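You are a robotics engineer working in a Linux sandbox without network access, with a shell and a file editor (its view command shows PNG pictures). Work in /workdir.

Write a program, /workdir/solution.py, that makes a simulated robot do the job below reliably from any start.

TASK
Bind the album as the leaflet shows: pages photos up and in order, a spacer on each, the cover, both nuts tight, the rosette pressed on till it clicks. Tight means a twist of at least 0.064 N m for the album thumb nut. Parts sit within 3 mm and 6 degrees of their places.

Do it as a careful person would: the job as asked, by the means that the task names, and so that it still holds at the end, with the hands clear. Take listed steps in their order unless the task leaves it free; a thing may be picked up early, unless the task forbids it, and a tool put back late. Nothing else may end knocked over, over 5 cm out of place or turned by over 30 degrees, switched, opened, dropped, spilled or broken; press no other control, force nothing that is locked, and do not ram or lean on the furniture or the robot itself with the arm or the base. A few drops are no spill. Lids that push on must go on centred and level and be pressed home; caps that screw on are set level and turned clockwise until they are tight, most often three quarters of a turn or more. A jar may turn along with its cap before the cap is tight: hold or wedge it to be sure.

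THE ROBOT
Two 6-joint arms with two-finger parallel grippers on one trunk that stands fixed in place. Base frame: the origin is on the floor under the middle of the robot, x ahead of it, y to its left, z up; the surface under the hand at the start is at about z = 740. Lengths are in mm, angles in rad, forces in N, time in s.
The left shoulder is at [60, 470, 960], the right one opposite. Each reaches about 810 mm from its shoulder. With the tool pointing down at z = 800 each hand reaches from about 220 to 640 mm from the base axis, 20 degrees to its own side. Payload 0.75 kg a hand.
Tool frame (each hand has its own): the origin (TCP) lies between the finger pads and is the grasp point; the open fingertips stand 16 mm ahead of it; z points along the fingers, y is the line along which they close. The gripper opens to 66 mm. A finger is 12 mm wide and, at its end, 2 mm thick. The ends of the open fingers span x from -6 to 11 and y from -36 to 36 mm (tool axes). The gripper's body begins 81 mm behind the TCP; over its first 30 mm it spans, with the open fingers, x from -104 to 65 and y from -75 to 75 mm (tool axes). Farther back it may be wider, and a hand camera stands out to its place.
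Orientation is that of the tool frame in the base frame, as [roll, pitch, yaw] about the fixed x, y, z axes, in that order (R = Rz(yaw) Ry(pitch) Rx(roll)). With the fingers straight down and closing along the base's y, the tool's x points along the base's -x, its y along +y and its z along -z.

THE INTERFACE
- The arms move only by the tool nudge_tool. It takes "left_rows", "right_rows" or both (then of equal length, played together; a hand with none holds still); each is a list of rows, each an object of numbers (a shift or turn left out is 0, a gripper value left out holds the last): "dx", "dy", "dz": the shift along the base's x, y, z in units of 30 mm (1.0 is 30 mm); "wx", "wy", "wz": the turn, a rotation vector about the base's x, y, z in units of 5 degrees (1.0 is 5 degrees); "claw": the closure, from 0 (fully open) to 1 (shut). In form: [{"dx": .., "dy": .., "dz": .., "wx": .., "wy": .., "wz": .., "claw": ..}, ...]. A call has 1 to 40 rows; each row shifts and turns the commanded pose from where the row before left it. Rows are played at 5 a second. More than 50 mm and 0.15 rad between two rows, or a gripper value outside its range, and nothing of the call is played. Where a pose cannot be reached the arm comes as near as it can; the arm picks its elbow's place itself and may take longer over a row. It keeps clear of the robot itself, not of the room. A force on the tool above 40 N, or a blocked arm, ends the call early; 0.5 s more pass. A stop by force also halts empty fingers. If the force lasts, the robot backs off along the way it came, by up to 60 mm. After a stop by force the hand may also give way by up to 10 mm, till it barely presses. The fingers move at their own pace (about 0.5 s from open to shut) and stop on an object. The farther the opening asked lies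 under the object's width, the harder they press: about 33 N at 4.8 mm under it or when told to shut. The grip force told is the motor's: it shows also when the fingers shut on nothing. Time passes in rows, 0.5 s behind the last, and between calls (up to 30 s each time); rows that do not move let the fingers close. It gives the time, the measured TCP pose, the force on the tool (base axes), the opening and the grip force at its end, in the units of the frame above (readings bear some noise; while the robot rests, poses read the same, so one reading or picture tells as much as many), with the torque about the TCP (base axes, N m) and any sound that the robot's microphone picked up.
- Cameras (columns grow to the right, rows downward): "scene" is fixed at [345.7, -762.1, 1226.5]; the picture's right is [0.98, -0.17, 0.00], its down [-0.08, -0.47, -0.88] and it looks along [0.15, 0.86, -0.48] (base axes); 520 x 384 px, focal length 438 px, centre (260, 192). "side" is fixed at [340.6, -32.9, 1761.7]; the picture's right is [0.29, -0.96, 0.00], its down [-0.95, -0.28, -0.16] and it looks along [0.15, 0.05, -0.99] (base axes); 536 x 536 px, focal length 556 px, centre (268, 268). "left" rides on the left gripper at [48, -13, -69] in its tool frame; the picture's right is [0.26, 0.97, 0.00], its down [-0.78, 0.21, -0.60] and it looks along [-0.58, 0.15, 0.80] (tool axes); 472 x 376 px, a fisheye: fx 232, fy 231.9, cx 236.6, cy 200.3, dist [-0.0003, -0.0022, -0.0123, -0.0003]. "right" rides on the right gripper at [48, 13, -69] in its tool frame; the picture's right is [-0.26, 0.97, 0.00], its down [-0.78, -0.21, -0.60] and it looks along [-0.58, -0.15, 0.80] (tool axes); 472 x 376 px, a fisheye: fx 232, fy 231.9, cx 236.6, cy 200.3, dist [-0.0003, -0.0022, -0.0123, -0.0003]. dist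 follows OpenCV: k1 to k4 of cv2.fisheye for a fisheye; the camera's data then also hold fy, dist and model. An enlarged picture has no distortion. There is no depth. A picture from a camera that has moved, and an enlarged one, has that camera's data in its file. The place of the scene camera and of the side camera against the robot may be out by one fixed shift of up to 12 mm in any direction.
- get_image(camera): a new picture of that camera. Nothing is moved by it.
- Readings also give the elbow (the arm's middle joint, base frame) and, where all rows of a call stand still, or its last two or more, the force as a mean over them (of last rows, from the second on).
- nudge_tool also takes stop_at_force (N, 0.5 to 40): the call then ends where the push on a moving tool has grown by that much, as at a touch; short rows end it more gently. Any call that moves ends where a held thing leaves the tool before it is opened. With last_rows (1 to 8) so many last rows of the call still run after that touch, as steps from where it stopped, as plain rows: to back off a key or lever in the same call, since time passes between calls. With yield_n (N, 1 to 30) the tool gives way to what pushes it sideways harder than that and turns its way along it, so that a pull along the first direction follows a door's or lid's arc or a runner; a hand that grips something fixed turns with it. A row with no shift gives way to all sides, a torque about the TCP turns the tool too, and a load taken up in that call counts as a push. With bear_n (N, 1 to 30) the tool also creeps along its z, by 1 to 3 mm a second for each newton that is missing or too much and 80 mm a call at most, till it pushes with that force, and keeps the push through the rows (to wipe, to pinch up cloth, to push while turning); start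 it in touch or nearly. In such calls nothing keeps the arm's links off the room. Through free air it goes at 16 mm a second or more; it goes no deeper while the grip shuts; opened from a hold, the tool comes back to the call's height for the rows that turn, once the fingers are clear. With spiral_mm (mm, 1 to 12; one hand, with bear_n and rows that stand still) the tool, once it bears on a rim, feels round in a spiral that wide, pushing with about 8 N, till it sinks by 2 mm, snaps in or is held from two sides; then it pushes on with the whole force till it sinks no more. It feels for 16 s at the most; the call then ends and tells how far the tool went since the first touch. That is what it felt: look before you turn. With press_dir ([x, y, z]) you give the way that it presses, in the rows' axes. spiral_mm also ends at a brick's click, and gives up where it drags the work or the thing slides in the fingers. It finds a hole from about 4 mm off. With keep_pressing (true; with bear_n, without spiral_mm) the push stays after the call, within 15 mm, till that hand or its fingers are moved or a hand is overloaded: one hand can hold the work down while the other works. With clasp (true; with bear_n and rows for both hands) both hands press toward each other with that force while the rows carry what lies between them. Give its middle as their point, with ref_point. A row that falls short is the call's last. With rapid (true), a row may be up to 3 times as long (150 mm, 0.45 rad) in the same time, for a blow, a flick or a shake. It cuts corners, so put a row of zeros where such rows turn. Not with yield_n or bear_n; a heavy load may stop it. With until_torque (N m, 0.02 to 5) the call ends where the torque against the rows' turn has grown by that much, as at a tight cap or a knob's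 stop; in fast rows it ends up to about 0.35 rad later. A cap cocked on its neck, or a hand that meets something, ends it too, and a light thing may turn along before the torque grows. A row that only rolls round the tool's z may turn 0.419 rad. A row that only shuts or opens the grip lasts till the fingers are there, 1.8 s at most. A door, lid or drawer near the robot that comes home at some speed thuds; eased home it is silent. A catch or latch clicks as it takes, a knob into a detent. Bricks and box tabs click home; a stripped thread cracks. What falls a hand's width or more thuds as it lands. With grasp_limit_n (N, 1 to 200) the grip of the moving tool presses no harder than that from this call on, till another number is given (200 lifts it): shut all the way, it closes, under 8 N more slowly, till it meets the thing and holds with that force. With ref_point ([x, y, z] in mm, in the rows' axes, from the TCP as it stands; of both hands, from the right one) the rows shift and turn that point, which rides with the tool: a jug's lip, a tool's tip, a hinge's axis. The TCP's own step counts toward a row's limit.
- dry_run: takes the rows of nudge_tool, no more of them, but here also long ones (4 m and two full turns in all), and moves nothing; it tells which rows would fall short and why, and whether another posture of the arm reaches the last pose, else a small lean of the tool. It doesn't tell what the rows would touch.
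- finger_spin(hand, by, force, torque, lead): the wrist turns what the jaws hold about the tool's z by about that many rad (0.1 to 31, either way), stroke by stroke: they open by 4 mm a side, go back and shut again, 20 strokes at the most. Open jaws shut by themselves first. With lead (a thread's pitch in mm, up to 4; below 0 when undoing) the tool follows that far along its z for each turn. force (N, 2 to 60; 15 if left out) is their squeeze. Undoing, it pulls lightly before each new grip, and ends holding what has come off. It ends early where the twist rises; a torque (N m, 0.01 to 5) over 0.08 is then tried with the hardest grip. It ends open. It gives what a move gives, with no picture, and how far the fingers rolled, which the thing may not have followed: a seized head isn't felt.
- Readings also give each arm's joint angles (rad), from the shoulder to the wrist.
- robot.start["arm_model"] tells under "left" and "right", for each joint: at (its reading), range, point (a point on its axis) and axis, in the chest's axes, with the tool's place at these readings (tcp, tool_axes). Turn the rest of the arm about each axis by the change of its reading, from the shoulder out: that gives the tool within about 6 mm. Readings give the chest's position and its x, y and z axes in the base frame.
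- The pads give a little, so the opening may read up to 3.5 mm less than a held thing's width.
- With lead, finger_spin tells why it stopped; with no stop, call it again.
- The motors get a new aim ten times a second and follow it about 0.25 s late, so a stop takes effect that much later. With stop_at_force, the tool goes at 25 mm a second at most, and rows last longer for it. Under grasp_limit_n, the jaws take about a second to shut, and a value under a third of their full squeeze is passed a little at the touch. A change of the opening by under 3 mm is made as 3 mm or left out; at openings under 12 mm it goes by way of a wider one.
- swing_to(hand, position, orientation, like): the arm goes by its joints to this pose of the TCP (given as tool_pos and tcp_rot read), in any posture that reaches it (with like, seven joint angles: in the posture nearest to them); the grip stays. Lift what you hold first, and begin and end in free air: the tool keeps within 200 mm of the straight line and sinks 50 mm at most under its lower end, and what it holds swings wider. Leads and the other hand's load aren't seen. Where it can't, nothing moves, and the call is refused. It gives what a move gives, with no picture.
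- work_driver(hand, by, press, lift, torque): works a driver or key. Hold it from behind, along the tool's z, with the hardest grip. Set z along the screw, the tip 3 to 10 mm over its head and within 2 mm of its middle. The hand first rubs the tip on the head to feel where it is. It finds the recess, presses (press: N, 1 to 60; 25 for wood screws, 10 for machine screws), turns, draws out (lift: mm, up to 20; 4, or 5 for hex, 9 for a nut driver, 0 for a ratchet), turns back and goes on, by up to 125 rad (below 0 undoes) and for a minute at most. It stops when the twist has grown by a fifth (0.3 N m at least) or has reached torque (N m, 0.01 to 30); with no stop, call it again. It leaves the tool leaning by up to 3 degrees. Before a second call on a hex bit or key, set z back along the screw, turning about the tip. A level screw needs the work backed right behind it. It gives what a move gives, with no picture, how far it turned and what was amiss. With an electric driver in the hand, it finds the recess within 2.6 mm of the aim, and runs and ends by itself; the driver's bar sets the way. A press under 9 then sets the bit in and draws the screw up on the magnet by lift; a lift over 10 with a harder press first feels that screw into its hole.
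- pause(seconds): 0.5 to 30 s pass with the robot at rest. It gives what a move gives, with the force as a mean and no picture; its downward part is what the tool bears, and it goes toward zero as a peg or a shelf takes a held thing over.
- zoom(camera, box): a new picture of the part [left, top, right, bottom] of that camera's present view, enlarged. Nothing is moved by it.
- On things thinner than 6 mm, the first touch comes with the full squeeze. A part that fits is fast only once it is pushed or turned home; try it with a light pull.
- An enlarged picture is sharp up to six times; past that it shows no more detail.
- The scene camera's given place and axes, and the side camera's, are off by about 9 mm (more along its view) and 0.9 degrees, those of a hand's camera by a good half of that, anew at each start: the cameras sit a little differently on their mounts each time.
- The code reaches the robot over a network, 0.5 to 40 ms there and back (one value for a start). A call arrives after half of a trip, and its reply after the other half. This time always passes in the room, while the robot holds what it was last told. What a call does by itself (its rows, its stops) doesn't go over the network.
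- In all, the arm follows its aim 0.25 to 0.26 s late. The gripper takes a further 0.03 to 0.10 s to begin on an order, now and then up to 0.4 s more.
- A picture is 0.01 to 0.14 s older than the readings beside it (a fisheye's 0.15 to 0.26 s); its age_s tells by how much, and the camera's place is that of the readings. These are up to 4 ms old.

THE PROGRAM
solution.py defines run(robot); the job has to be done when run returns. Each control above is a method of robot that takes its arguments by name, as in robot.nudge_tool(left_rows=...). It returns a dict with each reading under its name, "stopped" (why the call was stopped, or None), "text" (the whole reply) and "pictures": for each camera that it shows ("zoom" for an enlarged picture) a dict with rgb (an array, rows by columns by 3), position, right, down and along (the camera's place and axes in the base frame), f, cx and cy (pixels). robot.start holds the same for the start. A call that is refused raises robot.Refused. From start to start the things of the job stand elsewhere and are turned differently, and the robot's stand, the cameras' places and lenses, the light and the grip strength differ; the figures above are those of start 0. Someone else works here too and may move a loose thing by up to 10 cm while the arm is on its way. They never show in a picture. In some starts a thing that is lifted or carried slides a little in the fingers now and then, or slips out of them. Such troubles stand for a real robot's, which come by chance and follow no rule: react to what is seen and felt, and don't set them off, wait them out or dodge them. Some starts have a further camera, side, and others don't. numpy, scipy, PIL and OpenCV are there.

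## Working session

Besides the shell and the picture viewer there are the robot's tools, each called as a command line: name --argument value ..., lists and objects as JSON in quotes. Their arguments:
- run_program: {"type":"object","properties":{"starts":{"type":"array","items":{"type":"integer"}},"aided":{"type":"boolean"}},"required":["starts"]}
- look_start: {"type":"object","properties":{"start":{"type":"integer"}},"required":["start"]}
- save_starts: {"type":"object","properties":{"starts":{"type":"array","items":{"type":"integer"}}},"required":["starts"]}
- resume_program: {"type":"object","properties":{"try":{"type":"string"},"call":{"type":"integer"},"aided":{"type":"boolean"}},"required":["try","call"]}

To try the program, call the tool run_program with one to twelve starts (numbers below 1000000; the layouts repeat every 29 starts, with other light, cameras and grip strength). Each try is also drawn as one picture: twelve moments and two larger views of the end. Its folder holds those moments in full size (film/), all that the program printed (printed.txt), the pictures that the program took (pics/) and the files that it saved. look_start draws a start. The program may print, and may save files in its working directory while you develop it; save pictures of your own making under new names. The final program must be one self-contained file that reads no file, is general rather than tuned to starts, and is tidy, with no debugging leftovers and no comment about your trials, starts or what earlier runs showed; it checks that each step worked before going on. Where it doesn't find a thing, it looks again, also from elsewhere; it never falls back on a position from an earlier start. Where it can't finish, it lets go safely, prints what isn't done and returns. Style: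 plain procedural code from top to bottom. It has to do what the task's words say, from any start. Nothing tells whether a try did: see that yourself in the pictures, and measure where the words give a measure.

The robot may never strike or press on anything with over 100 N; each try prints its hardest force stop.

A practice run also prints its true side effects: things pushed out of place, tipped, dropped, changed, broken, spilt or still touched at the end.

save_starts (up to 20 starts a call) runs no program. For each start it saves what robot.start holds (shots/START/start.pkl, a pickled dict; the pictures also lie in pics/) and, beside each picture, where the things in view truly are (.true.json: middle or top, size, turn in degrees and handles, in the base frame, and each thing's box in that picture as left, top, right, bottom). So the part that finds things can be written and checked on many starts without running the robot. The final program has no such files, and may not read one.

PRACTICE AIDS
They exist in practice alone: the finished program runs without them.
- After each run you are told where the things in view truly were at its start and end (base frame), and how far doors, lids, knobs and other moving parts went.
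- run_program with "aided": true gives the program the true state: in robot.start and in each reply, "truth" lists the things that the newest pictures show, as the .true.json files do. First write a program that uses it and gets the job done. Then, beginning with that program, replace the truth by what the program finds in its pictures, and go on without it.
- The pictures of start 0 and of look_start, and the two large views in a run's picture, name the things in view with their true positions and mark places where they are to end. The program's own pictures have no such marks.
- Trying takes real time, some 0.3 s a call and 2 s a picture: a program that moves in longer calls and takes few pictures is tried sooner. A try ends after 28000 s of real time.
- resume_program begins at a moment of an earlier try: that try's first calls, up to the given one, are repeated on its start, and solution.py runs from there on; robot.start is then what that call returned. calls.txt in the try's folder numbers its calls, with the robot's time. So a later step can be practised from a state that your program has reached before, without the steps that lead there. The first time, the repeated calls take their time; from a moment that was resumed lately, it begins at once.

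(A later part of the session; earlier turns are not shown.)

```bash
cd /workdir && cat c_plan.py
```

```text
# ---------------------------------------------------------------- planning

def base_pose(arm):
    """Pose of the robot's base in the board's frame."""
    return frame(rot(arm.calib[3:6]), arm.calib[:3])


def floor_under(place, margin=-1):
    """Height of the album, widened by a margin, the board or the table, whichever lies under a place."""
    if world.album is not None and (abs(apply(inv(world.album), place)[:2]) < KINDS['back cover'].half + margin).all():
        return world.stack
    return ground_under(place)


def obstacles(but, loose=True):
    """Boxes (poses, half sizes, tops) round all that is known to be there, but for one thing or all loose ones."""
    boxes = world.fixtures + [(np.eye(4), BOARD_HALF, 0), (np.eye(4), 9 * BOARD_HALF, TABLE)]
    boxes += [(thing.pose @ flat(*middle, 0), half, thing.pose[2, 3] + top) for thing in world.things
              if thing is not but and thing.pose is not None and (loose or thing.bound)
              for middle, half, top in thing.kind.blocks]
    poses, halves, tops = zip(*boxes)
    return np.array([inv(pose) for pose in poses]), np.array(halves), np.array(tops)


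def depths_in(points, boxes):
    """For each box and point: how far the point is inside the box's sides, and how far under its top."""
    poses, halves, tops = boxes
    local = points @ poses[:, :2, :3].transpose(0, 2, 1) + poses[:, None, :2, 3]
    inside = halves[:, None] - abs(local)
    return np.minimum(inside[..., 0], inside[..., 1]), tops[:, None] - points[:, 2]


def intrusion(points, boxes, margin):
    """How deep points reach into the boxes, widened by a margin."""
    inside, under = depths_in(points, boxes)
    return max(np.minimum(inside + margin, 3 * under).max(), 0)


def shortfall(points, boxes, margin):
    """How far points have to rise to be above the boxes, widened by a margin."""
    inside, under = depths_in(points, boxes)
    return under[inside > -margin].max()


@functools.cache
def hand_points(opening):
    """Points all over the fingers and the gripper's body."""
    corners = np.reshape(finger_points(opening, [0, 4, 8, 13, 19, 26, 34, 43, 53, 65, 80]), (-1, 4, 3))
    body = [[x, y, -95] for x in range(-104, 66, 13) for y in (-22, -11, 0, 11, 22)] + [[-20, 75, -95], [-20, -75, -95]]
    return np.concatenate([np.linspace(corners[:, :2], corners[:, :1:-1], 5).reshape(-1, 3), body])


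def lowest_finger(tip):
    return apply(tip, [[-4.9, 0, 0], [4.9, 0, 0]])[:, 2].min()


def crowding(arm, tip, opening, boxes):
    """What speaks against a pose for how deep the hand would reach into things. Off the board's sides is a wall."""
    points = apply(tip, hand_points(opening))
    free = np.maximum(BOARD_HALF + (10, 60), abs(tip[:2, 3]) + 26)
    beyond = np.max([points[:, 0] - free[0], abs(points[:, 1]) - free[1], base_pose(arm)[0, 3] + 200 - points[:, 0]], 0)
    return max(intrusion(points, boxes, 4), np.minimum(beyond, 92 - points[:, 2]).max()) ** 2 / 2


def strain(arm, tip):
    """How awkward a pose is for an arm; infinite where the arm cannot take it."""
    q = joints_for(arm, tip)
    room = np.minimum(q - arm.limits[:, 0], arm.limits[:, 1] - q)
    if room[1] < 0.025 or room[2] < 0.2 or room[[3, 5]].min() < 0.1 or q[4] < 0.1:
        return np.inf
    return (max(0.2 - room[1], 0) / 0.08) ** 2 + (max(0.35 - q[4], 0) / 0.12) ** 2 + (q[5] > 0)


def effort(arm, tip, opening, boxes):
    cost = strain(arm, tip)
    return cost if cost == np.inf else cost + crowding(arm, tip, opening, boxes)


def cheapest(options):
    """Of some tuples, the one that begins with the least cost."""
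    return min(options, key=lambda option: option[0])


def carrying_heights(arm, path):
    """Heights of the fingertips along a path of postures at which hand and load pass over everything."""
    load = apply(arm.held, underside(world.in_hand.kind))
    points, boxes = np.concatenate([hand_points(round(arm.opening)), load]), obstacles(world.in_hand)
    heights = [tip[2, 3] + shortfall(apply(tip, points), boxes, 22) + 12 for tip in (tip_pose(arm, q) for q in path)]
    return np.maximum(ndimage.maximum_filter1d(heights, 3), 18)


def round_grasp(post, yaw, lean):
    """Where the fingertips go to turn a nut on a post."""
    dip = 4.9 * np.sin(np.radians(lean))
    return flat(*post[:2], POST_TOP - 2.5, yaw) @ leaning([1.2 * dip, 0, dip], 0, lean)


def stroke_yaws(arm, post, lean, first=141, span=282):
    """The easiest clockwise run of yaws, an eighth of a turn at most, for a hand round a post: (cost, yaws).

    It lies within a span from a first yaw on, in degrees."""
    yaws = np.radians(first - np.arange(0, span + 1, 3))
    strains = np.array([strain(arm, round_grasp(post, yaw, lean)) for yaw in yaws])
    strains = np.maximum(strains, 4 * strains - 6.6)
    return cheapest((100 / count - 6 + strains[at:at + count].max() + 0.2 * abs(yaws[at]), yaws[at:at + count])
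                    for count in range(6, 17) for at in range(len(yaws) - count + 1))


def opening_for(kind):
    return min(2 * kind.half[1] + (14 if kind.round else 10), 66)


def grasp_level(kind, pose, hold):
    """How far above a thing's underside the fingertips end: as deep as the hold asks and the floor allows."""
    if kind.round:
        return -hold.depth
    fingers = apply(pose, [[hold.offset, side * (kind.half[1] + out), 0] for side in (1, -1) for out in (1, 6)])
    return max(-hold.depth, *((floor_under(place) + 0.3 - place[2]) / pose[2, 2] for place in fingers))


def grasp_pose(kind, pose, hold, short=0):
    """Where the fingertips take a thing that lies at a pose, or so many mm short of that."""
    dip = 4.9 * np.sin(np.radians(hold.lean))
    return pose @ leaning([hold.offset + 0.6 * dip * kind.round, 0, grasp_level(kind, pose, hold) + dip + short],
                          hold.turn, hold.lean)


def holds(kind):
    """The ways to hold a kind of thing, each with what speaks against it."""
    fair = kind.half[0] / 7 if kind.round else 22
    return [SimpleNamespace(lean=lean, offset=offset, turn=turn, depth=depth,
                            cost=((lean - 31) / 14) ** 2 + (max(lean - 37, 0) / 4) ** 2 + (offset / fair) ** 2
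                            + 1.5 * (depth != kind.depths[0]))
            for lean in LEANS for offset in kind.offsets for depth in kind.depths
            for turn in ((0, np.pi) if kind.turns == 1 else (0,))]


def hindrance(arm, kind, pose, hold, boxes):
    """What stands in the fingers' way, and how little of a thing's edge they would get."""
    bite = kind.thick - grasp_level(kind, pose, hold)
    return crowding(arm, grasp_pose(kind, pose, hold), opening_for(kind), boxes) + (max(1.5 - bite, 0) / 0.4) ** 2


def best_turn(arm, kind, pose, hold, boxes=None):
    """Of the poses in which a thing looks the same, the easiest for a hold: (cost, pose)."""
    options = []
    for yaw in np.arange(kind.turns) * 2 * np.pi / kind.turns:
        turned = pose @ flat(0, 0, 0, yaw)
        tip = grasp_pose(kind, turned, hold)
        cost = strain(arm, tip) + 0.2 * abs(heading(tip))
        options.append((cost + hindrance(arm, kind, turned, hold, boxes) if boxes and cost < np.inf else cost, turned))
    return cheapest(options)


def ways_to_take(kind, pose, boxes):
    """All ways to take a thing that lies at a pose: (cost, arm, hold, its pose for that hold)."""
    return [(hold.cost + cost, arm, hold, turned) for arm in world.arms.values() for hold in holds(kind)
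            for cost, turned in [best_turn(arm, kind, pose, hold, boxes)]]


def free_spots(kind, boxes):
    """Bare places between the arms where a thing can be put down flat."""
    base, edge, spots = base_pose(world.arms['left']), -BOARD_HALF[0], []
    for yaw in (0,) if kind.round else (0, -0.45, 0.45, -0.9, 0.9):
        length = abs(apply(flat(0, 0, 0, yaw), underside(kind))[:, 0]).max()
        for x in edge + np.array([35, 65, 95, 130, -length - 12, -length - 40]):
            for y in base[1, 3] + np.arange(-120, 121, 12 if yaw == 0 and not kind.round else 24):
                spot = flat(x, y, 0 if x > edge else TABLE, yaw)
                if intrusion(apply(spot, underside(kind)), boxes, 9) < 0.1:
                    spots.append(spot)
    return spots


def plan(thing, cost_at_goal, set_down):
    """Chooses the arm and the hold for a thing, and a spot to leave it at where one arm cannot do all.

    cost_at_goal(arm, hold) tells how awkward the work with it would be. Returns (cost, arm, hold, pose, spot)."""
    kind, boxes = thing.kind, obstacles(thing)
    takes = ways_to_take(kind, thing.pose, boxes)
    gives = [np.inf if kind.round and hold.offset else cost_at_goal(arm, hold) for _, arm, hold, _ in takes]
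    best = cheapest((take[0] + give + 100 * set_down, *take[1:], None) for take, give in zip(takes, gives))
    if best[0] > HANDOVER:
        firsts = sorted(takes, key=lambda take: take[0])[:4]
        seconds = sorted(((give + take[2].cost, *take[1:3]) for take, give in zip(takes, gives)),
                         key=lambda second: second[0])[:4]
        for spot in free_spots(kind, boxes):
            later = HANDOVER + (spot[2, 3] < 0) + min(cost + best_turn(arm, kind, spot, hold, boxes)[0]
                                                      for cost, arm, hold in seconds)
            for cost, arm, hold, pose in firsts:
                if cost + later < best[0]:
                    put, turned = best_turn(arm, kind, spot, hold, boxes)
                    best = cheapest([best, (cost + later + put, arm, hold, pose, turned)])
    print('  plan', thing.name, round(best[0], 1), best[1].name, list(vars(best[2]).values())[:4], np.degrees(heading(best[3])).round(), None if best[4] is None else (best[4][:3, 3].round(), np.degrees(heading(best[4])).round()), 'hind', round(hindrance(best[1], kind, best[3], best[2], boxes), 1))
    return best


def easiest_spot(arm, thing, hold, tilts):
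    """Of the free spots and some ways to leave a thing over them, the easiest for an arm: (cost, pose)."""
    boxes = obstacles(thing)
    poses = [spot @ tilt for spot in free_spots(KINDS[thing.name], boxes) for tilt in tilts]
    tips = [grasp_pose(thing.kind, pose, hold) for pose in poses]
    return cheapest((effort(arm, tip, opening_for(thing.kind), boxes), pose) for tip, pose in zip(tips, poses))


def plan_pinch(thing):
    """Chooses how to take a steeply leaning part by its faces, and where to leave it: (cost, arm, grasp, spot).

    The grasp is the tool's pose in the part's frame. The part still leans at the spot, and keels over there."""
    kind, boxes, up, steep = thing.kind, obstacles(thing), np.sign(thing.pose[2, 1]), np.radians(52)
    rim = frame(rot([-up * np.pi / 2, 0, 0]), [0, up * max(kind.half[1] - 12, 2), kind.thick / 2])
    grasps = [rim @ leaning([x, 0, 0], turn, lean) for x in (0, -18, 18) for turn in (0, np.pi) for lean in LEANS]
    takes = sorted(((effort(arm, thing.pose @ grasp, 24, boxes) + abs(grasp[0, 3]) / 18, arm, grasp)
                    for arm in world.arms.values() for grasp in grasps), key=lambda take: take[0])[:4]
    tilt = frame(rot([up * steep, 0, 0]), kind.half[1] * np.array([0, up * (np.cos(steep) - 1), np.sin(steep)]) + 3 * UP)
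    spots = [spot @ flat(0, 0, 0, yaw) @ tilt for spot in free_spots(kind, boxes) for yaw in (0, np.pi)]
    return cheapest((cost + effort(arm, spot @ grasp, 30, boxes) + np.linalg.norm(gap(thing.pose, spot)[:3]) / 100,
                     arm, grasp, spot) for cost, arm, grasp in takes for spot in spots)


def plan_stroke(kind, edge, way, length, boxes):
    """The easiest level stroke of the fingertips that shoves a point of an edge: (cost, arm, opening, start, end).

    Two tips side by side steer best. Shut ones, edgewise and tipped forward, get into a narrow gap."""
    ahead, top, best = np.arctan2(way[1], way[0]), edge[2] + kind.thick, (np.inf,)
    hands = [(ahead + turn, 0, kind.half[1], 0) for turn in (0, np.pi)]
    hands += [(yaw, 0, 0, length / 30) for yaw in np.radians(np.arange(-135, 136, 15))]
    hands += [(ahead + turn, 0.55, 0, 1 + length / 30) for turn in (np.pi / 2, -np.pi / 2)]
    for arm, lean, (yaw, roll, opening, cost) in itertools.product(world.arms.values(), (10, 25, 36, 42), hands):
        tip = frame(rot(np.cross(UP, way) * roll), edge) @ leaning([0, 0, 0], yaw, lean)
        tip = raised(tip, max(floor_under(edge), edge[2] - 5) - lowest_finger(tip))
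        points = apply(tip, hand_points(opening))
        low = points[(points[:, 2] < top + 0.5) & (np.linalg.norm(points - edge, axis=1) < 70)]
        reach = ((low - edge) @ way).max(initial=0)
        cost += max(strain(arm, flat(*way * run) @ tip) for run in (-reach - 5, length / 2 - reach, length - reach))
        for back, margin in ((reach + 5, 3.5), (2.2 if roll else reach + 1.5, 0.8)) if cost < best[0] else ():
            run = np.linspace(-back, length - reach, length // 8 + 2)[:, None] * way
            lift = shortfall((points + run[:, None]).reshape(-1, 3), boxes, margin) + 0.3
            start, end = (raised(flat(*step) @ tip, max(lift, 0)) for step in run[[0, -1]])
            slipping = (max(lowest_finger(start) - edge[2] - min(kind.thick, 5) + 1.4, 0) / 0.4) ** 2
            best = cheapest([best, (cost + 2 / margin + slipping + crowding(arm, end, opening, boxes), arm, opening, start, end)])
    return best


def plan_shove(thing):
    """Chooses how to shove a thing to where it is easier to take: (cost, edge, arm, opening, start, end).

    A shove toward the robot is worth a try even where it leads to no good place. None is tried twice if others will do."""
    kind, boxes, best = thing.kind, obstacles(thing), (np.inf,)
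    body, firm = apply(thing.pose, underside(kind)) + 4 * UP, obstacles(thing, loose=False)
    pushes = [(side * np.eye(3)[axis], slide) for side in (1, -1) for axis, slides in enumerate([(0,), (0, -20, 20, -45, 45)]) for slide in slides]
    for out, slide in pushes:
        way, edge = thing.pose[:3, :3] @ out * [1, 1, 0], apply(thing.pose, [slide, 0, 0] - out * np.r_[kind.half, 0])
        way, tries = way / np.linalg.norm(way), sum(np.linalg.norm((edge - old)[:2]) < 8 for old in thing.shoves)
        for length in (12, 24, 40, 60, 85, 110) if abs(slide) < kind.half[0] else ():
            cost = 12 * tries + length / 25 + abs(slide) * (length + 12) / 300
            bump = max(intrusion(body + way * run, firm, 0) for run in range(4, length + 1, 4)) - intrusion(body, firm, 0)
            if bump > 1.5 or cost > best[0]:
                break
            level = flat(*(thing.pose[:3, 3] + way * length)[:2], 0, heading(thing.pose))
            height = shortfall(apply(level, underside(kind)), firm, 1)
            cost += min(height - shortfall(level[None, :3, 3], firm, -3), 12) / 1.5
            hope = 30 + 100 * max(way[0] - 0.3, 0) - min(length, 60) / 8
            cost += min(cheapest(ways_to_take(kind, raised(level, height), boxes))[0], hope)
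            stroke = plan_stroke(kind, edge, way, length, boxes) if cost < best[0] else (np.inf,)
            best = cheapest([best, (cost + stroke[0], edge, *stroke[1:])])
    return best
```

```bash
cd /workdir && sed -n 1,400p d_work.py
```

```text
# ------------------------------------------------------------ looking round

def park(arm):
    if not arm.parked:
        travel(arm, base_pose(arm) @ leaning([320, arm.side * 290, BOARD_HEIGHT + 110], 0, 5), 100, opening=66)
        arm.parked = True


def call_up(arm):
    """Gives one arm the whole board."""
    for other in world.arms.values():
        if other is not arm:
            park(other)
    arm.parked = False


def look_from(arm, poses, height=SAFE):
    """A view with open fingers from the first of some poses that the arm takes with ease."""
    call_up(arm)
    travel(arm, min(poses, key=lambda pose: max(strain(arm, pose), 3)), height, opening=66)
    return look(arm)


def look_after_work(arm):
    """A look after work that may have shifted the board; the other arm and the things on the table are told."""
    doubt, before = np.diag(np.r_[2, 2, 0, 0, 0, 0.003, np.zeros(9)] ** 2), base_pose(arm)
    arm.spread = arm.spread + doubt
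    view = look(arm)
    drift = base_pose(arm) @ inv(before)
    for other in world.arms.values():
        if other is not arm:
            other.calib = np.r_[gap(np.eye(4), drift @ base_pose(other)), other.calib[6:]]
            other.spread = other.spread + doubt / 8
    for thing in world.things:
        if thing.pose is not None and thing.pose[2, 3] == TABLE:
            thing.pose = flat(*apply(drift, thing.pose[:3, 3])[:2], TABLE, heading(thing.pose))
    return view


def settled(view, kind, pose):
    """A fitted pose, moved along the line of sight onto what the thing lies on, and level unless clearly not."""
    place, ray = pose[:3, 3], apply(pose, kind.thick * UP) - inv(view.board)[:3, 3]
    if kind.round:
        on_album = floor_under(place + ray * (world.stack - place[2]) / ray[2], 15 if place[2] > 20 else -1) > 0
        for _ in range(2):
            askew = -1 < (abs(place[:2]) - BOARD_HALF).max() < kind.half[0] + 1
            floor = world.stack if on_album else ASKEW if askew else ground_under(place)
            place = place + ray * (floor - place[2]) / ray[2]
        return flat(*place[:2], floor, heading(pose))
    if pose[2, 2] > np.cos(0.07):
        return flat(*place[:2], place[2] if place[2] > floor_under(place) + 2 else floor_under(place), heading(pose))
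    corner = lowest_corner(kind, pose)
    lift = min(ground_under(corner) - corner[2], floor_under(corner) - corner[2], key=abs)
    return frame(pose[:3, :3], place + ray * lift / ray[2]) if -3 < lift < 8 else pose


def planes_for(view, kind, anywhere):
    """Where a thing may lie: (plane, reach, count of finds). Anywhere includes on others and against the posts."""
    below = inv(view.board)[:2, 3]
    if not anywhere:
        return [(flat(*below, 0 if kind.round or kind.holes_y is None else 5), 330, 8)]
    planes, slopes = [(flat(*below, height), 330, 8) for height in (5, 18, 32)], np.arange(0.1, 0.7, 0.15)
    if world.album is not None and not kind.round:
        for y, z, rolls in ((POST_Y, POST_TOP, np.arange(-1.1, 1.1, 0.08)), (-28, world.stack, slopes),
                            (28, world.stack, -slopes)):
            planes += [(world.album @ frame(rot([roll, 0, 0]), [0, y, z]), 60, 1) for roll in rolls]
    return planes


def is_known(view, kind, pose, anywhere):
    """Whether a find is only a thing, or part of a thing, whose place is known."""
    eye = inv(view.board)[:3, 3]
    ray = apply(pose, kind.thick * UP) - eye
    for thing in world.things:
        if thing.pose is not None:
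            aside = np.linalg.norm(np.cross(apply(thing.pose, thing.kind.thick * UP) - eye, ray)) / np.linalg.norm(ray)
            alike = thing.kind.round if kind.round else thing.kind is kind and not thing.bound
            inside = (abs(apply(inv(thing.pose), pose[:3, 3])[:2]) < thing.kind.half + 3).all()
            if alike and aside < 9 or inside and not anywhere:
                return True
    return False


def misses_at(thing, pose):
    """How often a thing could not be taken at a place."""
    return sum(np.linalg.norm(place[:2] - pose[:2, 3]) < 8 for place in thing.misses)


def take_stock(view, anywhere=False):
    """Looks for all things whose place is not known."""
    for name, kind in KINDS.items():
        missing = [thing for thing in world.things if thing.name == name and thing.pose is None]
        guesses = [pose for plane, reach, count in (planes_for(view, kind, anywhere) if missing else ())
                   for score, pose in search(view, kind, plane, reach)[:count]
                   if score > (0.33 if anywhere else 0.4) and (abs(pose[:2, 3] + (50, 0)) < BOARD_HALF + 130).all()]
        for pose, quality in refine(view, kind, guesses, *((5, 0.07) if anywhere else (3, 0.03))):
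            if not missing or is_known(view, kind, pose, anywhere):
                continue
            lying = settled(view, kind, pose)
            if kind.round and misses_at(missing[0], lying) > 3:
                continue
            if (quality > (0.93 if kind.round else 0.86) and is_sound(view, kind, pose, quality)
                    or anywhere and name == 'nut' and find_fallen_nut(view, lying[:3, 3]) is not None):
                missing.pop(0).pose = lying
                print('  found', name, anywhere, round(quality, 2), pose[:3, 3].round(1), lying[:3, 3].round(1), np.degrees([heading(pose), np.arccos(min(pose[2, 2], 1))]).round(), truth_of(name))


def survey():
    """Looks from one place after another till every thing has been seen."""
    for dx, dy, height, anywhere in ((0, 0, 160, False), (-30, 90, 150, False), (30, -60, 130, True), (0, 40, 110, True)):
        for x, y, lean in ((380, 260, 40), (540, 240, 33), (380, -50, 40), (380, -290, 40), (540, -280, 33),
                           (280, -120, 25), (300, -340, 20), (300, 120, 25), (500, -60, 33)):
            if all(thing.pose is not None for thing in world.things):
                return
            arm = world.arms['left' if y > 0 else 'right']
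            poses = [base_pose(arm) @ leaning([x + dx, y + dy, BOARD_HEIGHT + height], yaw, lean - less)
                     for yaw in (0, -0.3, -0.6) for less in (0, 10, 20)]
            take_stock(look_from(arm, poses, height), anywhere)
    if any(thing.pose is None for thing in world.things):
        raise Trouble('not found: ' + ', '.join(thing.name for thing in world.things if thing.pose is None))


def look_for(arm, thing):
    """Looks from above for a thing that has fallen or been moved near where the hand is."""
    print('  LOOK FOR', thing.name, tip_pose(arm)[:3, 3].round())
    thing.kind, thing.pose, arm.held = KINDS[thing.name], None, None
    grip(arm, arm.opening + 14)
    place, yaw = tip_pose(arm)[:2, 3], heading(tip_pose(arm))
    for height in (90, 140):
        if thing.pose is None:
            view = look_from(arm, [leaning(np.r_[place, height], yaw + turn, lean)
                                   for lean in (33, 42) for turn in (0, 0.4, -0.4)], height)
            take_stock(view)
            take_stock(view, anywhere=True)


def sight(view, thing):
    """Finds a thing in a close view. False if it is no longer about where it was."""
    kind, planes = KINDS[thing.name], [raised(thing.pose, lift) for lift in (0, 5, -5)]
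    if thing.pose[2, 2] < np.cos(0.05):
        planes += [thing.pose @ frame(rot([roll, 0, 0]), 0) for roll in (0.1, -0.1)]
    guesses = [thing.pose] + [pose for plane in planes for _, pose in search(view, kind, plane, 20, False)[:2]]
    guesses += [thing.pose @ flat(*step) for step in circle(0, 0, 0, 5, 6)[0] if kind.round]
    fits = refine(view, kind, guesses, 3, 0.04)
    pose, quality = next((fit for fit in fits if is_sound(view, kind, *fit)), (None, 0))
    print('  sight', thing.name, round(quality, 2), round(fits[0][1], 2), (gap(thing.pose, fits[0][0] if pose is None else pose) * K).round(1))
    fallen = find_fallen_nut(view, thing.pose[:3, 3]) if thing.name == 'nut' and quality < 0.9 else None
    if fallen is not None:
        thing.kind, thing.pose = FALLEN_NUT, fallen
    elif pose is not None:
        thing.kind, thing.pose = kind, settled(view, kind, pose)
    return fallen is not None or pose is not None


def has_moved(before, pose):
    return np.linalg.norm(gap(before, pose) * (1, 1, 0.5, 40, 40, 40)) > 7


# ------------------------------------------------------ taking and leaving

def holding(arm, kind):
    return abs(arm.opening - 2 * kind.half[1] + 1) < 4


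def pick(arm, thing, hold):
    """Takes a thing, if it still lies about as it was last seen. After a miss it looks from elsewhere and digs deeper."""
    kind, before, misses = thing.kind, thing.pose, misses_at(thing, thing.pose)
    over = grasp_pose(kind, before, hold, 24 + 10 * (misses % 3))
    over = raised(over, max(shortfall(apply(over, hand_points(66)), obstacles(thing), 6) + 5, 0))
    if not sight(look_from(arm, [over]), thing):
        thing.misses.append(before[:3, 3])
        look_for(arm, thing)
        return False
    if thing.kind is not kind or has_moved(before, thing.pose):
        return False
    goal = grasp_pose(kind, thing.pose, hold)
    grip(arm, opening_for(kind))
    glide(arm, grasp_pose(kind, thing.pose, hold, 8))
    for _ in range(3):
        glide(arm, raised(goal, -min(misses, 1)), 3, free=False)
        miss = gap(tip_pose(arm), goal)
        if miss[2] > -1.3 and np.linalg.norm(miss[:2]) < 2.5:
            break
    if miss[2] > -4 and np.linalg.norm(miss[:2]) < 4.5:
        grip(arm, 0, kind.squeeze)
    print('  pick', thing.name, (miss * K).round(1), (gap(tip_pose(arm), goal) * K).round(1), arm.opening)
    thing.misses.append(thing.pose[:3, 3])
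    if thing.name == 'spacer' and 1 < arm.opening < 5:
        thing.pose = flat(*thing.pose[:2, 3], floor_under(thing.pose[:3, 3]), heading(thing.pose)) @ ON_EDGE
    if not holding(arm, kind):
        grip(arm, opening_for(kind))
        return False
    x, _, z = apply(inv(thing.pose @ flat(0, 0, 0, hold.turn)), tip_pose(arm)[:3, 3])
    arm.held = arm.taken = inv(flat(0, 0, 0, hold.turn) @ leaning([x, 0, z], 0, hold.lean))
    arm.hold, world.in_hand = hold, thing
    return True


def measure_hold(arm, thing):
    """Looks how the thing sits in the fingers, where it may have pivoted or slid. False if it is not held properly."""
    kind = thing.kind
    if not holding(arm, kind):
        return False
    view = world.view = look(arm)
    if kind.round:
        pose, quality = refine(view, kind, [view.tip @ arm.held], 0.3, 0.015)[0]
    else:
        guesses = [view.tip @ frame(rot([0, pivot, 0]), 0) @ arm.held @ flat(0, 0, -slide)
                   for pivot in np.linspace(-0.24, 0.24, 7) for slide in (0, 3, 6)]
        pose, quality = refine(view, kind, guesses, 1, (0.015, 0.03))[0]
    print('  hold', round(quality, 2), (gap(np.eye(4), inv(view.tip @ arm.held) @ pose) * K).round(1), arm.opening)
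    if quality < (0.35 if kind.round else 0.74):
        return False
    arm.held = inv(view.tip) @ pose
    return True


def let_go(arm, thing, pose, floor):
    """Lowers the held thing till it is just above a pose, or the fingers just above a floor, and opens them."""
    goal = pose @ inv(arm.held)
    goal = raised(goal, max(floor - lowest_finger(goal), 0) + 1)
    if goal[2, 3] < tip_pose(arm)[2, 3] - 1:
        glide(arm, goal, free=False)
    print('  release', (gap(pose, tip_pose(arm) @ arm.held) * K).round(1))
    grip(arm, min(2 * thing.kind.half[1] + 8, 66))
    arm.held, thing.pose = None, pose


def put_down(arm, thing, spot):
    """Leaves the held thing at a spot; if it has slipped out, looks where it lies."""
    arm.held = arm.taken
    if holding(arm, thing.kind):
        travel(arm, raised(spot @ inv(arm.held), 14))
    if holding(arm, thing.kind):
        let_go(arm, thing, spot, floor_under(spot[:3, 3]))
        thing.misses = thing.misses[:-1]
    else:
        look_for(arm, thing)


def put_back(arm, thing):
    """Leaves the held thing where it came from or, if that was a poor place, at a free spot."""
    spot = thing.pose
    if spot[2, 2] < 1 or floor_under(spot[:3, 3], 35) > 0:
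        turns = [flat(0, 0, 0, yaw) for yaw in np.arange(0, 2 * np.pi, np.pi / 6 if thing.kind.round else np.pi)]
        spot = easiest_spot(arm, thing, arm.hold, turns)[1]
    put_down(arm, thing, spot)


def holes_at_posts(kind, pose):
    """For both holes of a flat part: the height, and the distance from the nearest post."""
    holes = apply(inv(world.album) @ pose, [[side * POST_X, kind.holes_y, 0] for side in (1, -1)])
    return np.array([holes[:, 2], np.hypot(abs(holes[:, 0]) - POST_X, holes[:, 1] - POST_Y)])


def lay_flat(thing):
    """Takes a part that leans steeply by its faces, and lets it keel over on a free spot. False if there is no way."""
    cost, arm, grasp, spot = plan_pinch(thing)
    print('  PINCH', round(cost, 1), arm.name, spot[:3, 3].round())
    if cost > 30:
        return False
    before = thing.pose @ grasp @ flat(0, 0, -32)
    call_up(arm)
    travel(arm, before, 80, opening=24)
    look(arm)
    glide(arm, thing.pose @ grasp, 4, free=False)
    grip(arm, 0, 15)
    print('  pinched', arm.opening, (gap(thing.pose @ grasp, tip_pose(arm)) * K).round(1), truth_of(thing.name))
    arm.held, world.in_hand = inv(tip_pose(arm)) @ thing.pose, thing
    travel(arm, spot @ inv(arm.held))
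    grip(arm, 30)
    arm.held = None
    glide(arm, tip_pose(arm) @ flat(0, 0, -45), 6, free=False)
    look_for(arm, thing)
    return True


def shove(thing, limit):
    """Shoves a thing by an edge to where it is easier to take. False if that costs over a limit, or it hangs on a post."""
    if thing.kind.holes_y is not None and (holes_at_posts(thing.kind, thing.pose).T < (POST_TOP - 2, 3.5)).all(1).any():
        return False
    cost, *stroke = plan_shove(thing)
    if cost > min(limit, 60):
        print('  NO SHOVE', cost)
        return False
    (edge, arm, opening, start, end), before = stroke, thing.pose
    print('  SHOVE', round(cost, 1), arm.name, opening, start[:3, 3].round(1), end[:3, 3].round(1), np.degrees(heading(start)).round())
    if sight(look_from(arm, [raised(start, max(SAFE - start[2, 3], 0))]), thing) and has_moved(before, thing.pose):
        return True
    thing.shoves.append(edge)
    grip(arm, opening, 10)
    glide(arm, raised(start, 6), 8)
    glide(arm, start, 3, free=False)
    print('  at start', (gap(start, tip_pose(arm)) * K).round(1))
    glide(arm, end, 4, free=False)
    print('  at end', (gap(end, tip_pose(arm)) * K).round(1))
    glide(arm, shifted(tip_pose(arm), np.r_[gap(end, start)[:3] * 0.2 + 4 * UP, 0, 0, 0]), 4, free=False)
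    travel(arm, raised(tip_pose(arm), SAFE), opening=66)
    look_after_work(arm)
    look_for(arm, thing)
    return True


def fetch(thing, cost_at_goal):
    """Gets a thing into the hand that is to fit it, and returns that arm.

    Where need be, the thing is first laid flat, shoved free, set on its foot or handed over."""
    tipped = [flat(0, 0, 10, yaw) @ frame(rot([0, 0.7, 0]), 0) @ flat(0, 0, -9) for yaw in np.arange(12) * np.pi / 6]
    for _ in range(16):
        survey()
        kind, misses = thing.kind, misses_at(thing, thing.pose)
        if abs(thing.pose[2, 1]) > (0.6 if kind.half[1] > 20 else 0.8) and lay_flat(thing):
            continue
        fallen, askew = kind is FALLEN_NUT, kind.round and thing.pose[2, 3] == ASKEW
        cost, arm, hold, thing.pose, spot = plan(
            thing, (lambda arm, hold: easiest_spot(arm, thing, hold, tipped)[0]) if fallen else cost_at_goal, askew)
        trouble = hindrance(arm, kind, thing.pose, hold, obstacles(thing)) if cost < np.inf else cost
        trouble += 8 * max(misses - 1, 0)
        if trouble > 7 and shove(thing, trouble + 5):
            continue
        if cost == np.inf:
            raise Trouble('the %s is out of reach' % thing.name)
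        if not pick(arm, thing, hold):
            continue
        if spot is None and not fallen:
            return arm
        put_down(arm, thing, easiest_spot(arm, thing, hold, tipped)[1] if spot is None else spot)
        if spot is None and thing.kind is FALLEN_NUT:
            look_for(arm, thing)
    raise Trouble('the %s could not be picked up' % thing.name)


def lower_onto(arm, thing, goal, depth):
    """Rehearses the way down to just over a pose of the held thing, then goes depth mm past that pose.

    Returns where the thing has got to, or None if it is not held properly. A nut takes hold of its thread
    at a touch, so a round thing that has come close is not lifted again."""
    bias, close = 0, False
    for height, weight in ((14, 1), (11, 0.5)) if thing.kind.round else ((6, 1),):
        bias += weight * (come_down(arm, raised(goal, height) @ inv(arm.held), bias) - bias)
        print('  above', (gap(goal, tip_pose(arm) @ arm.held) * K).round(1))
        close = thing.kind.round and (tip_pose(arm) @ arm.held)[2, 3] < goal[2, 3] + 2.5
        if close:
            break
    if not measure_hold(arm, thing):
        return None
    if close:
        glide(arm, raised(goal, -depth) @ inv(arm.held), 3, free=False)
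    else:
        come_down(arm, raised(goal, 6) @ inv(arm.held), bias, 6 + depth, sway=not thing.kind.round)
    print('  in', (gap(goal, tip_pose(arm) @ arm.held) * K).round(1))
    return tip_pose(arm) @ arm.held if measure_hold(arm, thing) else None


# ---------------------------------------------------------------- the stack

def layer_pose(kind, height):
    """Where a flat part belongs when its underside is at this height."""
    return world.album @ flat(0, POST_Y - kind.holes_y, height)


def post_place(side):
    return apply(world.album, [side * POST_X, POST_Y, POST_TOP])


def at_posts(kind, pose):
    """Of a flat part's two holes: the greater height, and the greater distance from the nearest post."""
    return holes_at_posts(kind, pose).max(1)


def thread(arm, thing, turn):
    """Brings the held part's holes over the posts and lowers it onto their tips. True once it is on both."""
    kind = thing.kind
    travel(arm, layer_pose(kind, POST_TOP + 16) @ turn @ inv(arm.held))
    for dx, dy in ((0, 0), (0, 0), (0, 0), (0, 0.9), (0, -0.9)):
        goal = flat(dx, dy, 0) @ layer_pose(kind, POST_TOP) @ turn
        if not measure_hold(arm, thing) or strain(arm, goal @ inv(arm.held)) > 20:
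            return False
        reached = lower_onto(arm, thing, goal, 5)
        if reached is None:
            return False
        height, miss = at_posts(kind, reached)
        if height < POST_TOP - 1.8 and miss < 5:
            return True
        glide(arm, raised(tip_pose(arm), 16))
    return False


def work_down(arm, thing, turn):
    """Works a threaded part past the ledges under the posts' threads, and leaves it on the stack."""
    kind, level = thing.kind, LEDGE + 2.5
    for _ in range(3):
        wriggle(arm, layer_pose(kind, max(LEDGE - 4.5, world.stack - 1)) @ turn @ inv(arm.held))
        if not measure_hold(arm, thing):
            break
        print('  down', np.round(at_posts(kind, tip_pose(arm) @ arm.held), 1), (gap(layer_pose(kind, 0) @ turn, tip_pose(arm) @ arm.held) * K).round(1))
        if at_posts(kind, tip_pose(arm) @ arm.held)[0] < LEDGE - 0.9:
            level = max(world.stack, 7)
```

```bash
cd /workdir && sed -n 400,800p d_work.py
```

```text
            level = max(world.stack, 7)
            break
        glide(arm, layer_pose(kind, level) @ turn @ inv(arm.held), 3, free=False)
    let_go(arm, thing, layer_pose(kind, level) @ turn, level)
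    thing.pose = None


def rub_down(thing):
    """Wriggles shut fingertips down between the posts, to free a part that has caught."""
    top = world.stack + thing.kind.thick
    poses = [leaning(apply(world.album, [5, POST_Y, top]), yaw, lean)
             for lean in (25, 31, 36) for yaw in np.radians(np.arange(-60, 61, 10))]
    _, arm, pose = cheapest((strain(arm, pose) + arm.parked + abs(heading(pose)), arm, pose)
                            for arm in world.arms.values() for pose in poses)
    pose = raised(pose, top - lowest_finger(pose))
    call_up(arm)
    travel(arm, raised(pose, POST_TOP + 14 - top), opening=0)
    glide(arm, raised(pose, POST_TOP - world.stack))
    wriggle(arm, raised(pose, -2), 0.6)
    print('  RUB', (gap(pose, tip_pose(arm)) * K).round(1))
    glide(arm, raised(pose, POST_TOP + 14 - top), 10)
    thing.pose = None


def follow_album(view):
    """Takes the album's place from the tips of its posts, where both show."""
    (far, first), (near, second) = (find_brass(view, post_place(side)) for side in (1, -1))
    print('  posts', round(first, 2), round(second, 2), apply(inv(world.album), [far, near])[:, :2].round(1).tolist())
    if min(first, second) > 0.65 and np.linalg.norm(far - near - post_place(1) + post_place(-1)) < 2.2:
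        seen = flat(*(far + near)[:2] / 2, 0, np.arctan2(*(far - near)[1::-1])) @ flat(0, -POST_Y, 0)
        step = gap(world.album, seen)
        world.album = shifted(world.album, step if np.linalg.norm(step[:2]) > 1.5 else step / 2)


def find_layer(view, kind):
    """The pose of a flat part on the posts, be it on the stack or caught on a ledge or tip; None if it is not there."""
    guesses = [layer_pose(kind, world.stack)]
    for high in (LEDGE, POST_TOP):
        guesses += [layer_pose(kind, high - drop / 2) @ frame(rot([0, side * drop / 2 / POST_X, 0]), 0)
                    for drop in np.arange(0, 0.85 * (high - world.stack), 6) for side in (1, -1)]
    fits = refine(view, kind, guesses, 1, (0.01, 0.02), slide=1)
    for pose, quality in fits:
        if at_posts(kind, pose)[1] < 2.5 and is_sound(view, kind, pose, quality):
            print('  seated', round(quality, 2), np.round(at_posts(kind, pose) - np.r_[world.stack, 0], 1), (gap(guesses[0], pose) * K).round(1))
            return pose
    print('  NOT SEEN', [(round(q, 2), np.round(at_posts(kind, p), 1)) for p, q in fits[:2]])
    return None


def inspect_album(thing):
    """Looks down on the album, for its place and for a flat part that may be on it."""
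    arm = world.arms['left']
    for place in ([-30, 3, 64], [-45, -8, 74], [-18, 12, 84]):
        view = look_from(arm, [world.album @ leaning(place, yaw, 33) for yaw in (-0.2, -0.4, 0)])
        follow_album(view)
        pose = find_layer(view, thing.kind)
        thing.pose = thing.pose if pose is None else pose
        if thing.pose is not None:
            return
    look_for(arm, thing)


def stack_up(thing):
    """Threads one flat part onto the posts and sees to it that it lies flat on the stack."""
    kind, rubs = thing.kind, 0
    for _ in range(12):
        survey()
        height, miss = at_posts(kind, thing.pose)
        if miss < 3.5 and height < world.stack + 2.8:
            thing.bound, thing.pose = True, layer_pose(kind, world.stack)
            world.stack += kind.thick
            return
        if miss < 3.5 and rubs < 3 and abs(thing.pose[2, 1]) < 0.45:
            rubs += 1
            rub_down(thing)
        else:
            seat, rubs = layer_pose(kind, world.stack + 4), 0
            arm = fetch(thing, lambda arm, hold: best_turn(arm, kind, seat, hold)[0])
            turn = inv(seat) @ best_turn(arm, kind, seat, arm.hold)[1]
            if thread(arm, thing, turn):
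                work_down(arm, thing, turn)
            else:
                put_back(arm, thing)
        inspect_album(thing)
    raise Trouble('the %s could not be threaded' % thing.name)


# ----------------------------------------------------------------- the nuts

def twist_in(arm, reply):
    """The twist against a clockwise turn, from the torque on the wrist's last joint."""
    axis = forward(arm, arm.q)[:3, 2]
    return np.array(reply[arm.name + '_torque']) @ axis / axis[2]


def turn_on(arm, job, sink, **options):
    """Shuts the fingers on the nut and carries them clockwise round its post, bearing down by sink mm.

    A hand that has risen on the way may have lifted the album, and sets it back."""
    start = tip_pose(arm)
    tip, turn = raised(start @ flat(0, apply(inv(start), job.post)[1], 0), -sink), heading(start) - job.yaws[-1]
    path = [joints_for(arm, turned_about(job.post, -max(turn, 0.05) * share / 8, tip)) for share in range(1, 9)]
    aims = [arm.aim] + [aim + job.bias for aim in aims_for(arm, spaced(arm, [arm.q] + path, 30, 0.1))[0]]
    reply = play(arm, aims, [0] * len(aims), **options)
    turn = max(heading(start) - heading(tip_pose(arm)), 0)
    end = turned_about(job.post, -turn, start)
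    print('  turn', np.degrees(turn).round(), (gap(end, tip_pose(arm)) * K).round(1), arm.opening, reply[arm.name + '_grasp_force'], round(twist_in(arm, reply), 2), reply['clock'], nut_truth(reply))
    if holding(arm, KINDS['nut']):
        job.turns += turn / (2 * np.pi)
        job.twists.append((job.turns, twist_in(arm, reply)))
    if tip_pose(arm)[2, 3] > end[2, 3] + 2.5:
        glide(arm, raised(end, -1), 3, free=False)
        print('  SET BACK', (gap(end, tip_pose(arm)) * K).round(1), nut_truth(REC[-1][2]))
    return arm.sure and holding(arm, KINDS['nut'])


def go_back(arm, job):
    """Opens the fingers and takes them back round the nut. What they miss is made up for the next time."""
    if not arm.sure:
        grip(arm, 30)
        swing(arm, arm.q - hang(arm, arm.q)[0])
    back = [yaw for yaw in job.yaws[:0:-1] if yaw > heading(tip_pose(arm))] + [job.yaws[0]]
    path = np.array([joints_for(arm, round_grasp(job.post, yaw, job.lean)) for yaw in back])
    follow(arm, spaced(arm, [arm.q, *path + job.bias], 30, 0.14), opening=30)
    job.bias = np.clip(job.bias + 0.4 * (path[-1] - arm.q) * arm.sure, -0.02, 0.02)


def start_nut(arm, thing, job):
    """Sets the held nut on its post and gives it its first turn. False if it did not get there."""
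    travel(arm, flat(*job.post, job.yaws[0]) @ flat(-28, 0, 18) @ inv(arm.held))
    if not measure_hold(arm, thing):
        return False
    post, score = find_brass(world.view, job.post)
    job.post = post if score > 0.65 else job.post
    adjust_yaws(arm, job)
    print('  post', round(score, 2), (post - job.post).round(1), np.degrees(job.yaws[[0, -1]]).round(), job.lean)
    glide(arm, flat(*job.post, job.yaws[0]) @ flat(0, 0, 24) @ inv(arm.held), 10)
    for _ in range(5):
        reached = lower_onto(arm, thing, flat(*job.post, job.yaws[0]), 4)
        if reached is None:
            return False
        miss = reached[:3, 3] - job.post
        if np.linalg.norm(miss[:2]) < (3 if miss[2] < -0.5 else 1.8):
            turn_on(arm, job, 3 + max(miss[2], 0))
            arm.held = None
            return True
        glide(arm, raised(tip_pose(arm), 20))
    return False


def adjust_yaws(arm, job):
    """Fits the strokes to where the post now is for the arm."""
    cost, job.yaws = stroke_yaws(arm, job.post, job.lean, np.degrees(job.yaws[0]) + 9, 63)
    if cost == np.inf:
        raise Trouble('a post has got out of reach')


def find_nut(arm, job):
    """Looks at the nut between the open fingers, for its place and height. False if it is not on its post.

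    The board gives way a little to each grip, so the hand works slightly toward where the post first was."""
    guesses = [flat(*job.post[:2] + step, world.stack + 2) for step in ((0, 0), (3, 0), (-3, 0), (0, 3), (0, -3))]
    pose, quality = refine(look_after_work(arm), KINDS['nut'], guesses, 30, 0.003)[0]
    strayed = apply(base_pose(arm), job.origin) - pose[:3, 3]
    print('  nut', round(quality, 2), (pose[:2, 3] - job.post[:2]).round(1), pose[2, 3].round(1), 'strayed', strayed[:2].round(1), np.degrees(job.yaws[[0, -1]]).round(), (job.bias * 1000).round(), nut_truth(REC[-1][2]))
    if quality < 0.7 or abs(pose[2, 3] - LEDGE - 4) > 8:
        return False
    job.post = np.r_[pose[:2, 3] + np.clip(0.08 * strayed[:2], -1, 1), POST_TOP]
    job.heights.append((job.turns, pose[2, 3]))
    adjust_yaws(arm, job)
    return True


def is_tight(job):
    """Whether a nut has stopped sinking, and two of these hold: it is on the cover, it has met the twist
    asked for, it has had more turns than its thread. The fingers slip round it well above that twist."""
    if job.turns < 4:
        return False
    (at, height), (when, twist) = np.transpose(job.heights), np.transpose(job.twists)
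    late = at > job.turns - 1.7
    sinking = -stats.theilslopes(height[late], at[late])[0] if len(set(at[late])) > 4 else PITCH
    rise = twist[when > job.turns - 0.8].mean() - np.median(twist[when < 3.5])
    print('  tight?', round(job.turns, 2), round(sinking, 2), round(np.median(height[-3:]), 1), round(rise, 3))
    return sinking < PITCH / 3 and sum([np.median(height[-3:]) < world.stack + 2, rise > TIGHT, job.turns > 9]) > 1


def run_down(arm, job):
    """Turns a nut that sits on its post, stroke by stroke, till it is tight. False if it is no longer seen there."""
    turned, failures = False, 0
    while job.turns < 13 and len(job.twists) < 240 and failures < 30:
        go_back(arm, job)
        if not turned or job.turns > job.heights[-1][0] + (0.7 if job.turns < 4 else 0.2):
            if not find_nut(arm, job):
                return False
            if is_tight(job):
                return True
        miss = gap(round_grasp(job.post, heading(tip_pose(arm)), job.lean), tip_pose(arm))[:3]
        print('   back', miss.round(1), end='')
        turned = arm.sure and np.linalg.norm(miss * (1, 1, 0.7)) < 2.6 and turn_on(arm, job, 2, grasp_limit_n=200)
        failures += not turned
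    raise Trouble('a nut does not get tight')


def screw_on(thing, side):
    """Screws a nut down tight on the far or the near post."""
    arm = job = None
    for _ in range(10):
        survey()
        if job and np.linalg.norm(thing.pose[:2, 3] - job.post[:2]) < (25 if job.turns > 1 else 9):
            job.post = np.r_[thing.pose[:2, 3], POST_TOP]
            call_up(arm)
            travel(arm, raised(round_grasp(job.post, job.yaws[-1], job.lean), 8), opening=40)
        elif job and job.turns > 2:
            raise Trouble('the album is no longer in its place')
        else:
            post = post_place(side)
            arm = fetch(thing, lambda arm, hold: 2 * stroke_yaws(arm, post, hold.lean)[0])
            job = SimpleNamespace(post=post, origin=apply(inv(base_pose(arm)), post), lean=arm.hold.lean, turns=0,
                                  yaws=stroke_yaws(arm, post, arm.hold.lean)[1], heights=[], twists=[], bias=0)
            if not start_nut(arm, thing, job):
                put_back(arm, thing)
                continue
        if run_down(arm, job):
            thing.bound, thing.pose = True, flat(*job.post[:2], world.stack)
            return
        look_for(arm, thing)
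    raise Trouble('a nut could not be screwed on')


# -------------------------------------------------------------- the rosette

def set_on_stud(arm, thing, seat):
    """Leaves the held rosette on the stud. Returns its pose there, or None if it is not on it."""
    travel(arm, seat @ flat(-32, 0, 22) @ inv(arm.held))
    if not measure_hold(arm, thing):
        return None
    stud, score = find_brass(world.view, seat[:3, 3] + 5 * UP)
    print('  stud', round(score, 2), (stud - seat[:3, 3]).round(1))
    if score > 0.65:
        seat = flat(*stud[:2], seat[2, 3], heading(seat))
    glide(arm, raised(seat, 22) @ inv(arm.held), 10)
    for _ in range(4):
        reached = lower_onto(arm, thing, raised(seat, 6), 6)
        if reached is None:
            return None
        if world.snapped or reached[2, 3] < seat[2, 3] + 3 and np.linalg.norm(gap(seat, reached)[:2]) < 2.5:
            grip(arm, 40)
            arm.held = None
            glide(arm, raised(tip_pose(arm), 24), 4, free=False)
            return seat
        glide(arm, raised(tip_pose(arm), 16))
    return None


def press(arm, seat, lean):
    """Puts two fingertips on the rosette, beside its pearl, and bears down harder and harder till it snaps."""
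    tip = seat @ leaning([5, 0, 10 + 4.9 * np.sin(np.radians(lean))], 0, lean)
    grip(arm, 13)
    if arm.opening > 20:
        return grip(arm, 40)
    bias = come_down(arm, raised(tip, 7))
    come_down(arm, raised(tip, 7), bias, 8)
    rest, height = arm.aim, tip_pose(arm)[2, 3]
    print('  touch', (gap(tip, tip_pose(arm)) * K).round(1))
    levers = np.array([height - tip_pose(arm, arm.q + 1e-3 * e)[2, 3] for e in np.eye(6)])
    for force in (8, 13, 18, 22, 26, 29, 32, 35):
        if world.snapped:
            break
        reply = play(arm, [rest + levers * force / STIFFNESS] * 3, [None] * 3)
        print('  press', force, reply[arm.name + '_force'], (gap(tip, tip_pose(arm)) * K).round(1), nut_truth(reply))
        if reply['stopped'] or reply[arm.name + '_force'][2] > 29:
            break
    play(arm, [rest] * 2, [None] * 2)
    glide(arm, raised(tip, 22), 8, free=False)


def press_on(thing):
    """Sets the rosette on the cover's stud and presses it home."""
    kind, seat, presses = thing.kind, None, 0
    for _ in range(10):
        survey()
        miss = np.inf if seat is None else np.linalg.norm(gap(seat, thing.pose)[:2])
        if world.snapped and miss < 7:
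            thing.bound = True
            return
        if miss < 3 and presses < 3:
            call_up(arm)
            travel(arm, grasp_pose(kind, seat, arm.hold, 24), 50)
        else:
            stud, presses = world.album @ flat(0, STUD_Y, world.stack), 0
            arm = fetch(thing, lambda arm, hold: best_turn(arm, kind, stud, hold)[0])
            seat, world.snapped = best_turn(arm, kind, stud, arm.hold)[1], False
            placed = set_on_stud(arm, thing, seat)
            if placed is None:
                put_back(arm, thing)
                continue
            seat = thing.pose = placed
        if not world.snapped:
            presses += 1
            press(arm, seat, arm.hold.lean)
        if not sight(look_from(arm, [grasp_pose(kind, seat, arm.hold, 24)], 50), thing):
            look_for(arm, thing)
    raise Trouble('the rosette could not be pressed on')


# ------------------------------------------------------------------ the job

def prepare():
    """Calibrates both arms, finds all parts and takes a close look at the back cover."""
    set_up(world.arms['right'])
    park(world.arms['right'])
    set_up(world.arms['left'])
    survey()
    spacers = [thing for thing in world.things if thing.name == 'spacer']
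    for thing, pose in zip(spacers, sorted((thing.pose for thing in spacers), key=lambda pose: abs(pose[1, 3]))):
        thing.pose = pose
    back, arm = world.things[0], world.arms['left']
    for thing in world.things[1:12]:
        x, y = (52, 24) if thing.name == 'spacer' else (30, 20)
        world.fixtures += [(thing.pose @ flat(side * x, 0, 0), (2, y), 7) for side in (1, -1)]
    for _ in range(4):
        survey()
        back.pose = flat(*back.pose[:2, 3], 0, np.arctan(np.tan(heading(back.pose))))
        if sight(look_from(arm, [back.pose @ leaning([-10, 10, 60], -0.4, 36)]), back):
            world.album = back.pose = flat(*back.pose[:2, 3], 0, heading(back.pose))
            world.fixtures += [(world.album @ flat(a * x, b * y, 0), half, 8) for a in (1, -1) for b in (1, -1)
                               for x, y, half in ((56, 34, (14.5, 4.5)), (66, 26, (4.5, 12.5)))]
            back.bound = True
            return
        look_for(arm, back)
    raise Trouble('the back cover could not be made out')


def assemble():
    *layers, far_nut, near_nut, rosette = world.things[1:]
    for thing in layers:
        stack_up(thing)
    screw_on(far_nut, 1)
    screw_on(near_nut, -1)
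    press_on(rosette)


def withdraw():
    """Puts back what a hand still holds, and takes both hands away."""
    for arm in world.arms.values():
        if arm.held is not None:
            put_back(arm, world.in_hand)
        if arm.seen_at is not None:
            grip(arm, max(arm.opening, 40))
            park(arm)


def run(robot):
    world.robot = robot
    world.arms = {name: make_arm(robot.start, name) for name in ('right', 'left')}
    names = ['back cover'] + [name for colour in PAGE_ORDER for name in (colour + ' page', 'spacer')]
    world.things = [SimpleNamespace(name=name, kind=KINDS[name], pose=None, bound=False, misses=[], shoves=[])
                    for name in names + ['front cover', 'nut', 'nut', 'rosette']]
    note(robot.start)
    try:
        prepare()
        assemble()
    except (Trouble, robot.Refused) as trouble:
        print('Stopped:', trouble)
    withdraw()
    left = [thing.name for thing in world.things[1:] if not thing.bound]
    print('Not done: ' + ', '.join(left) if left else 'The album is bound.')
```

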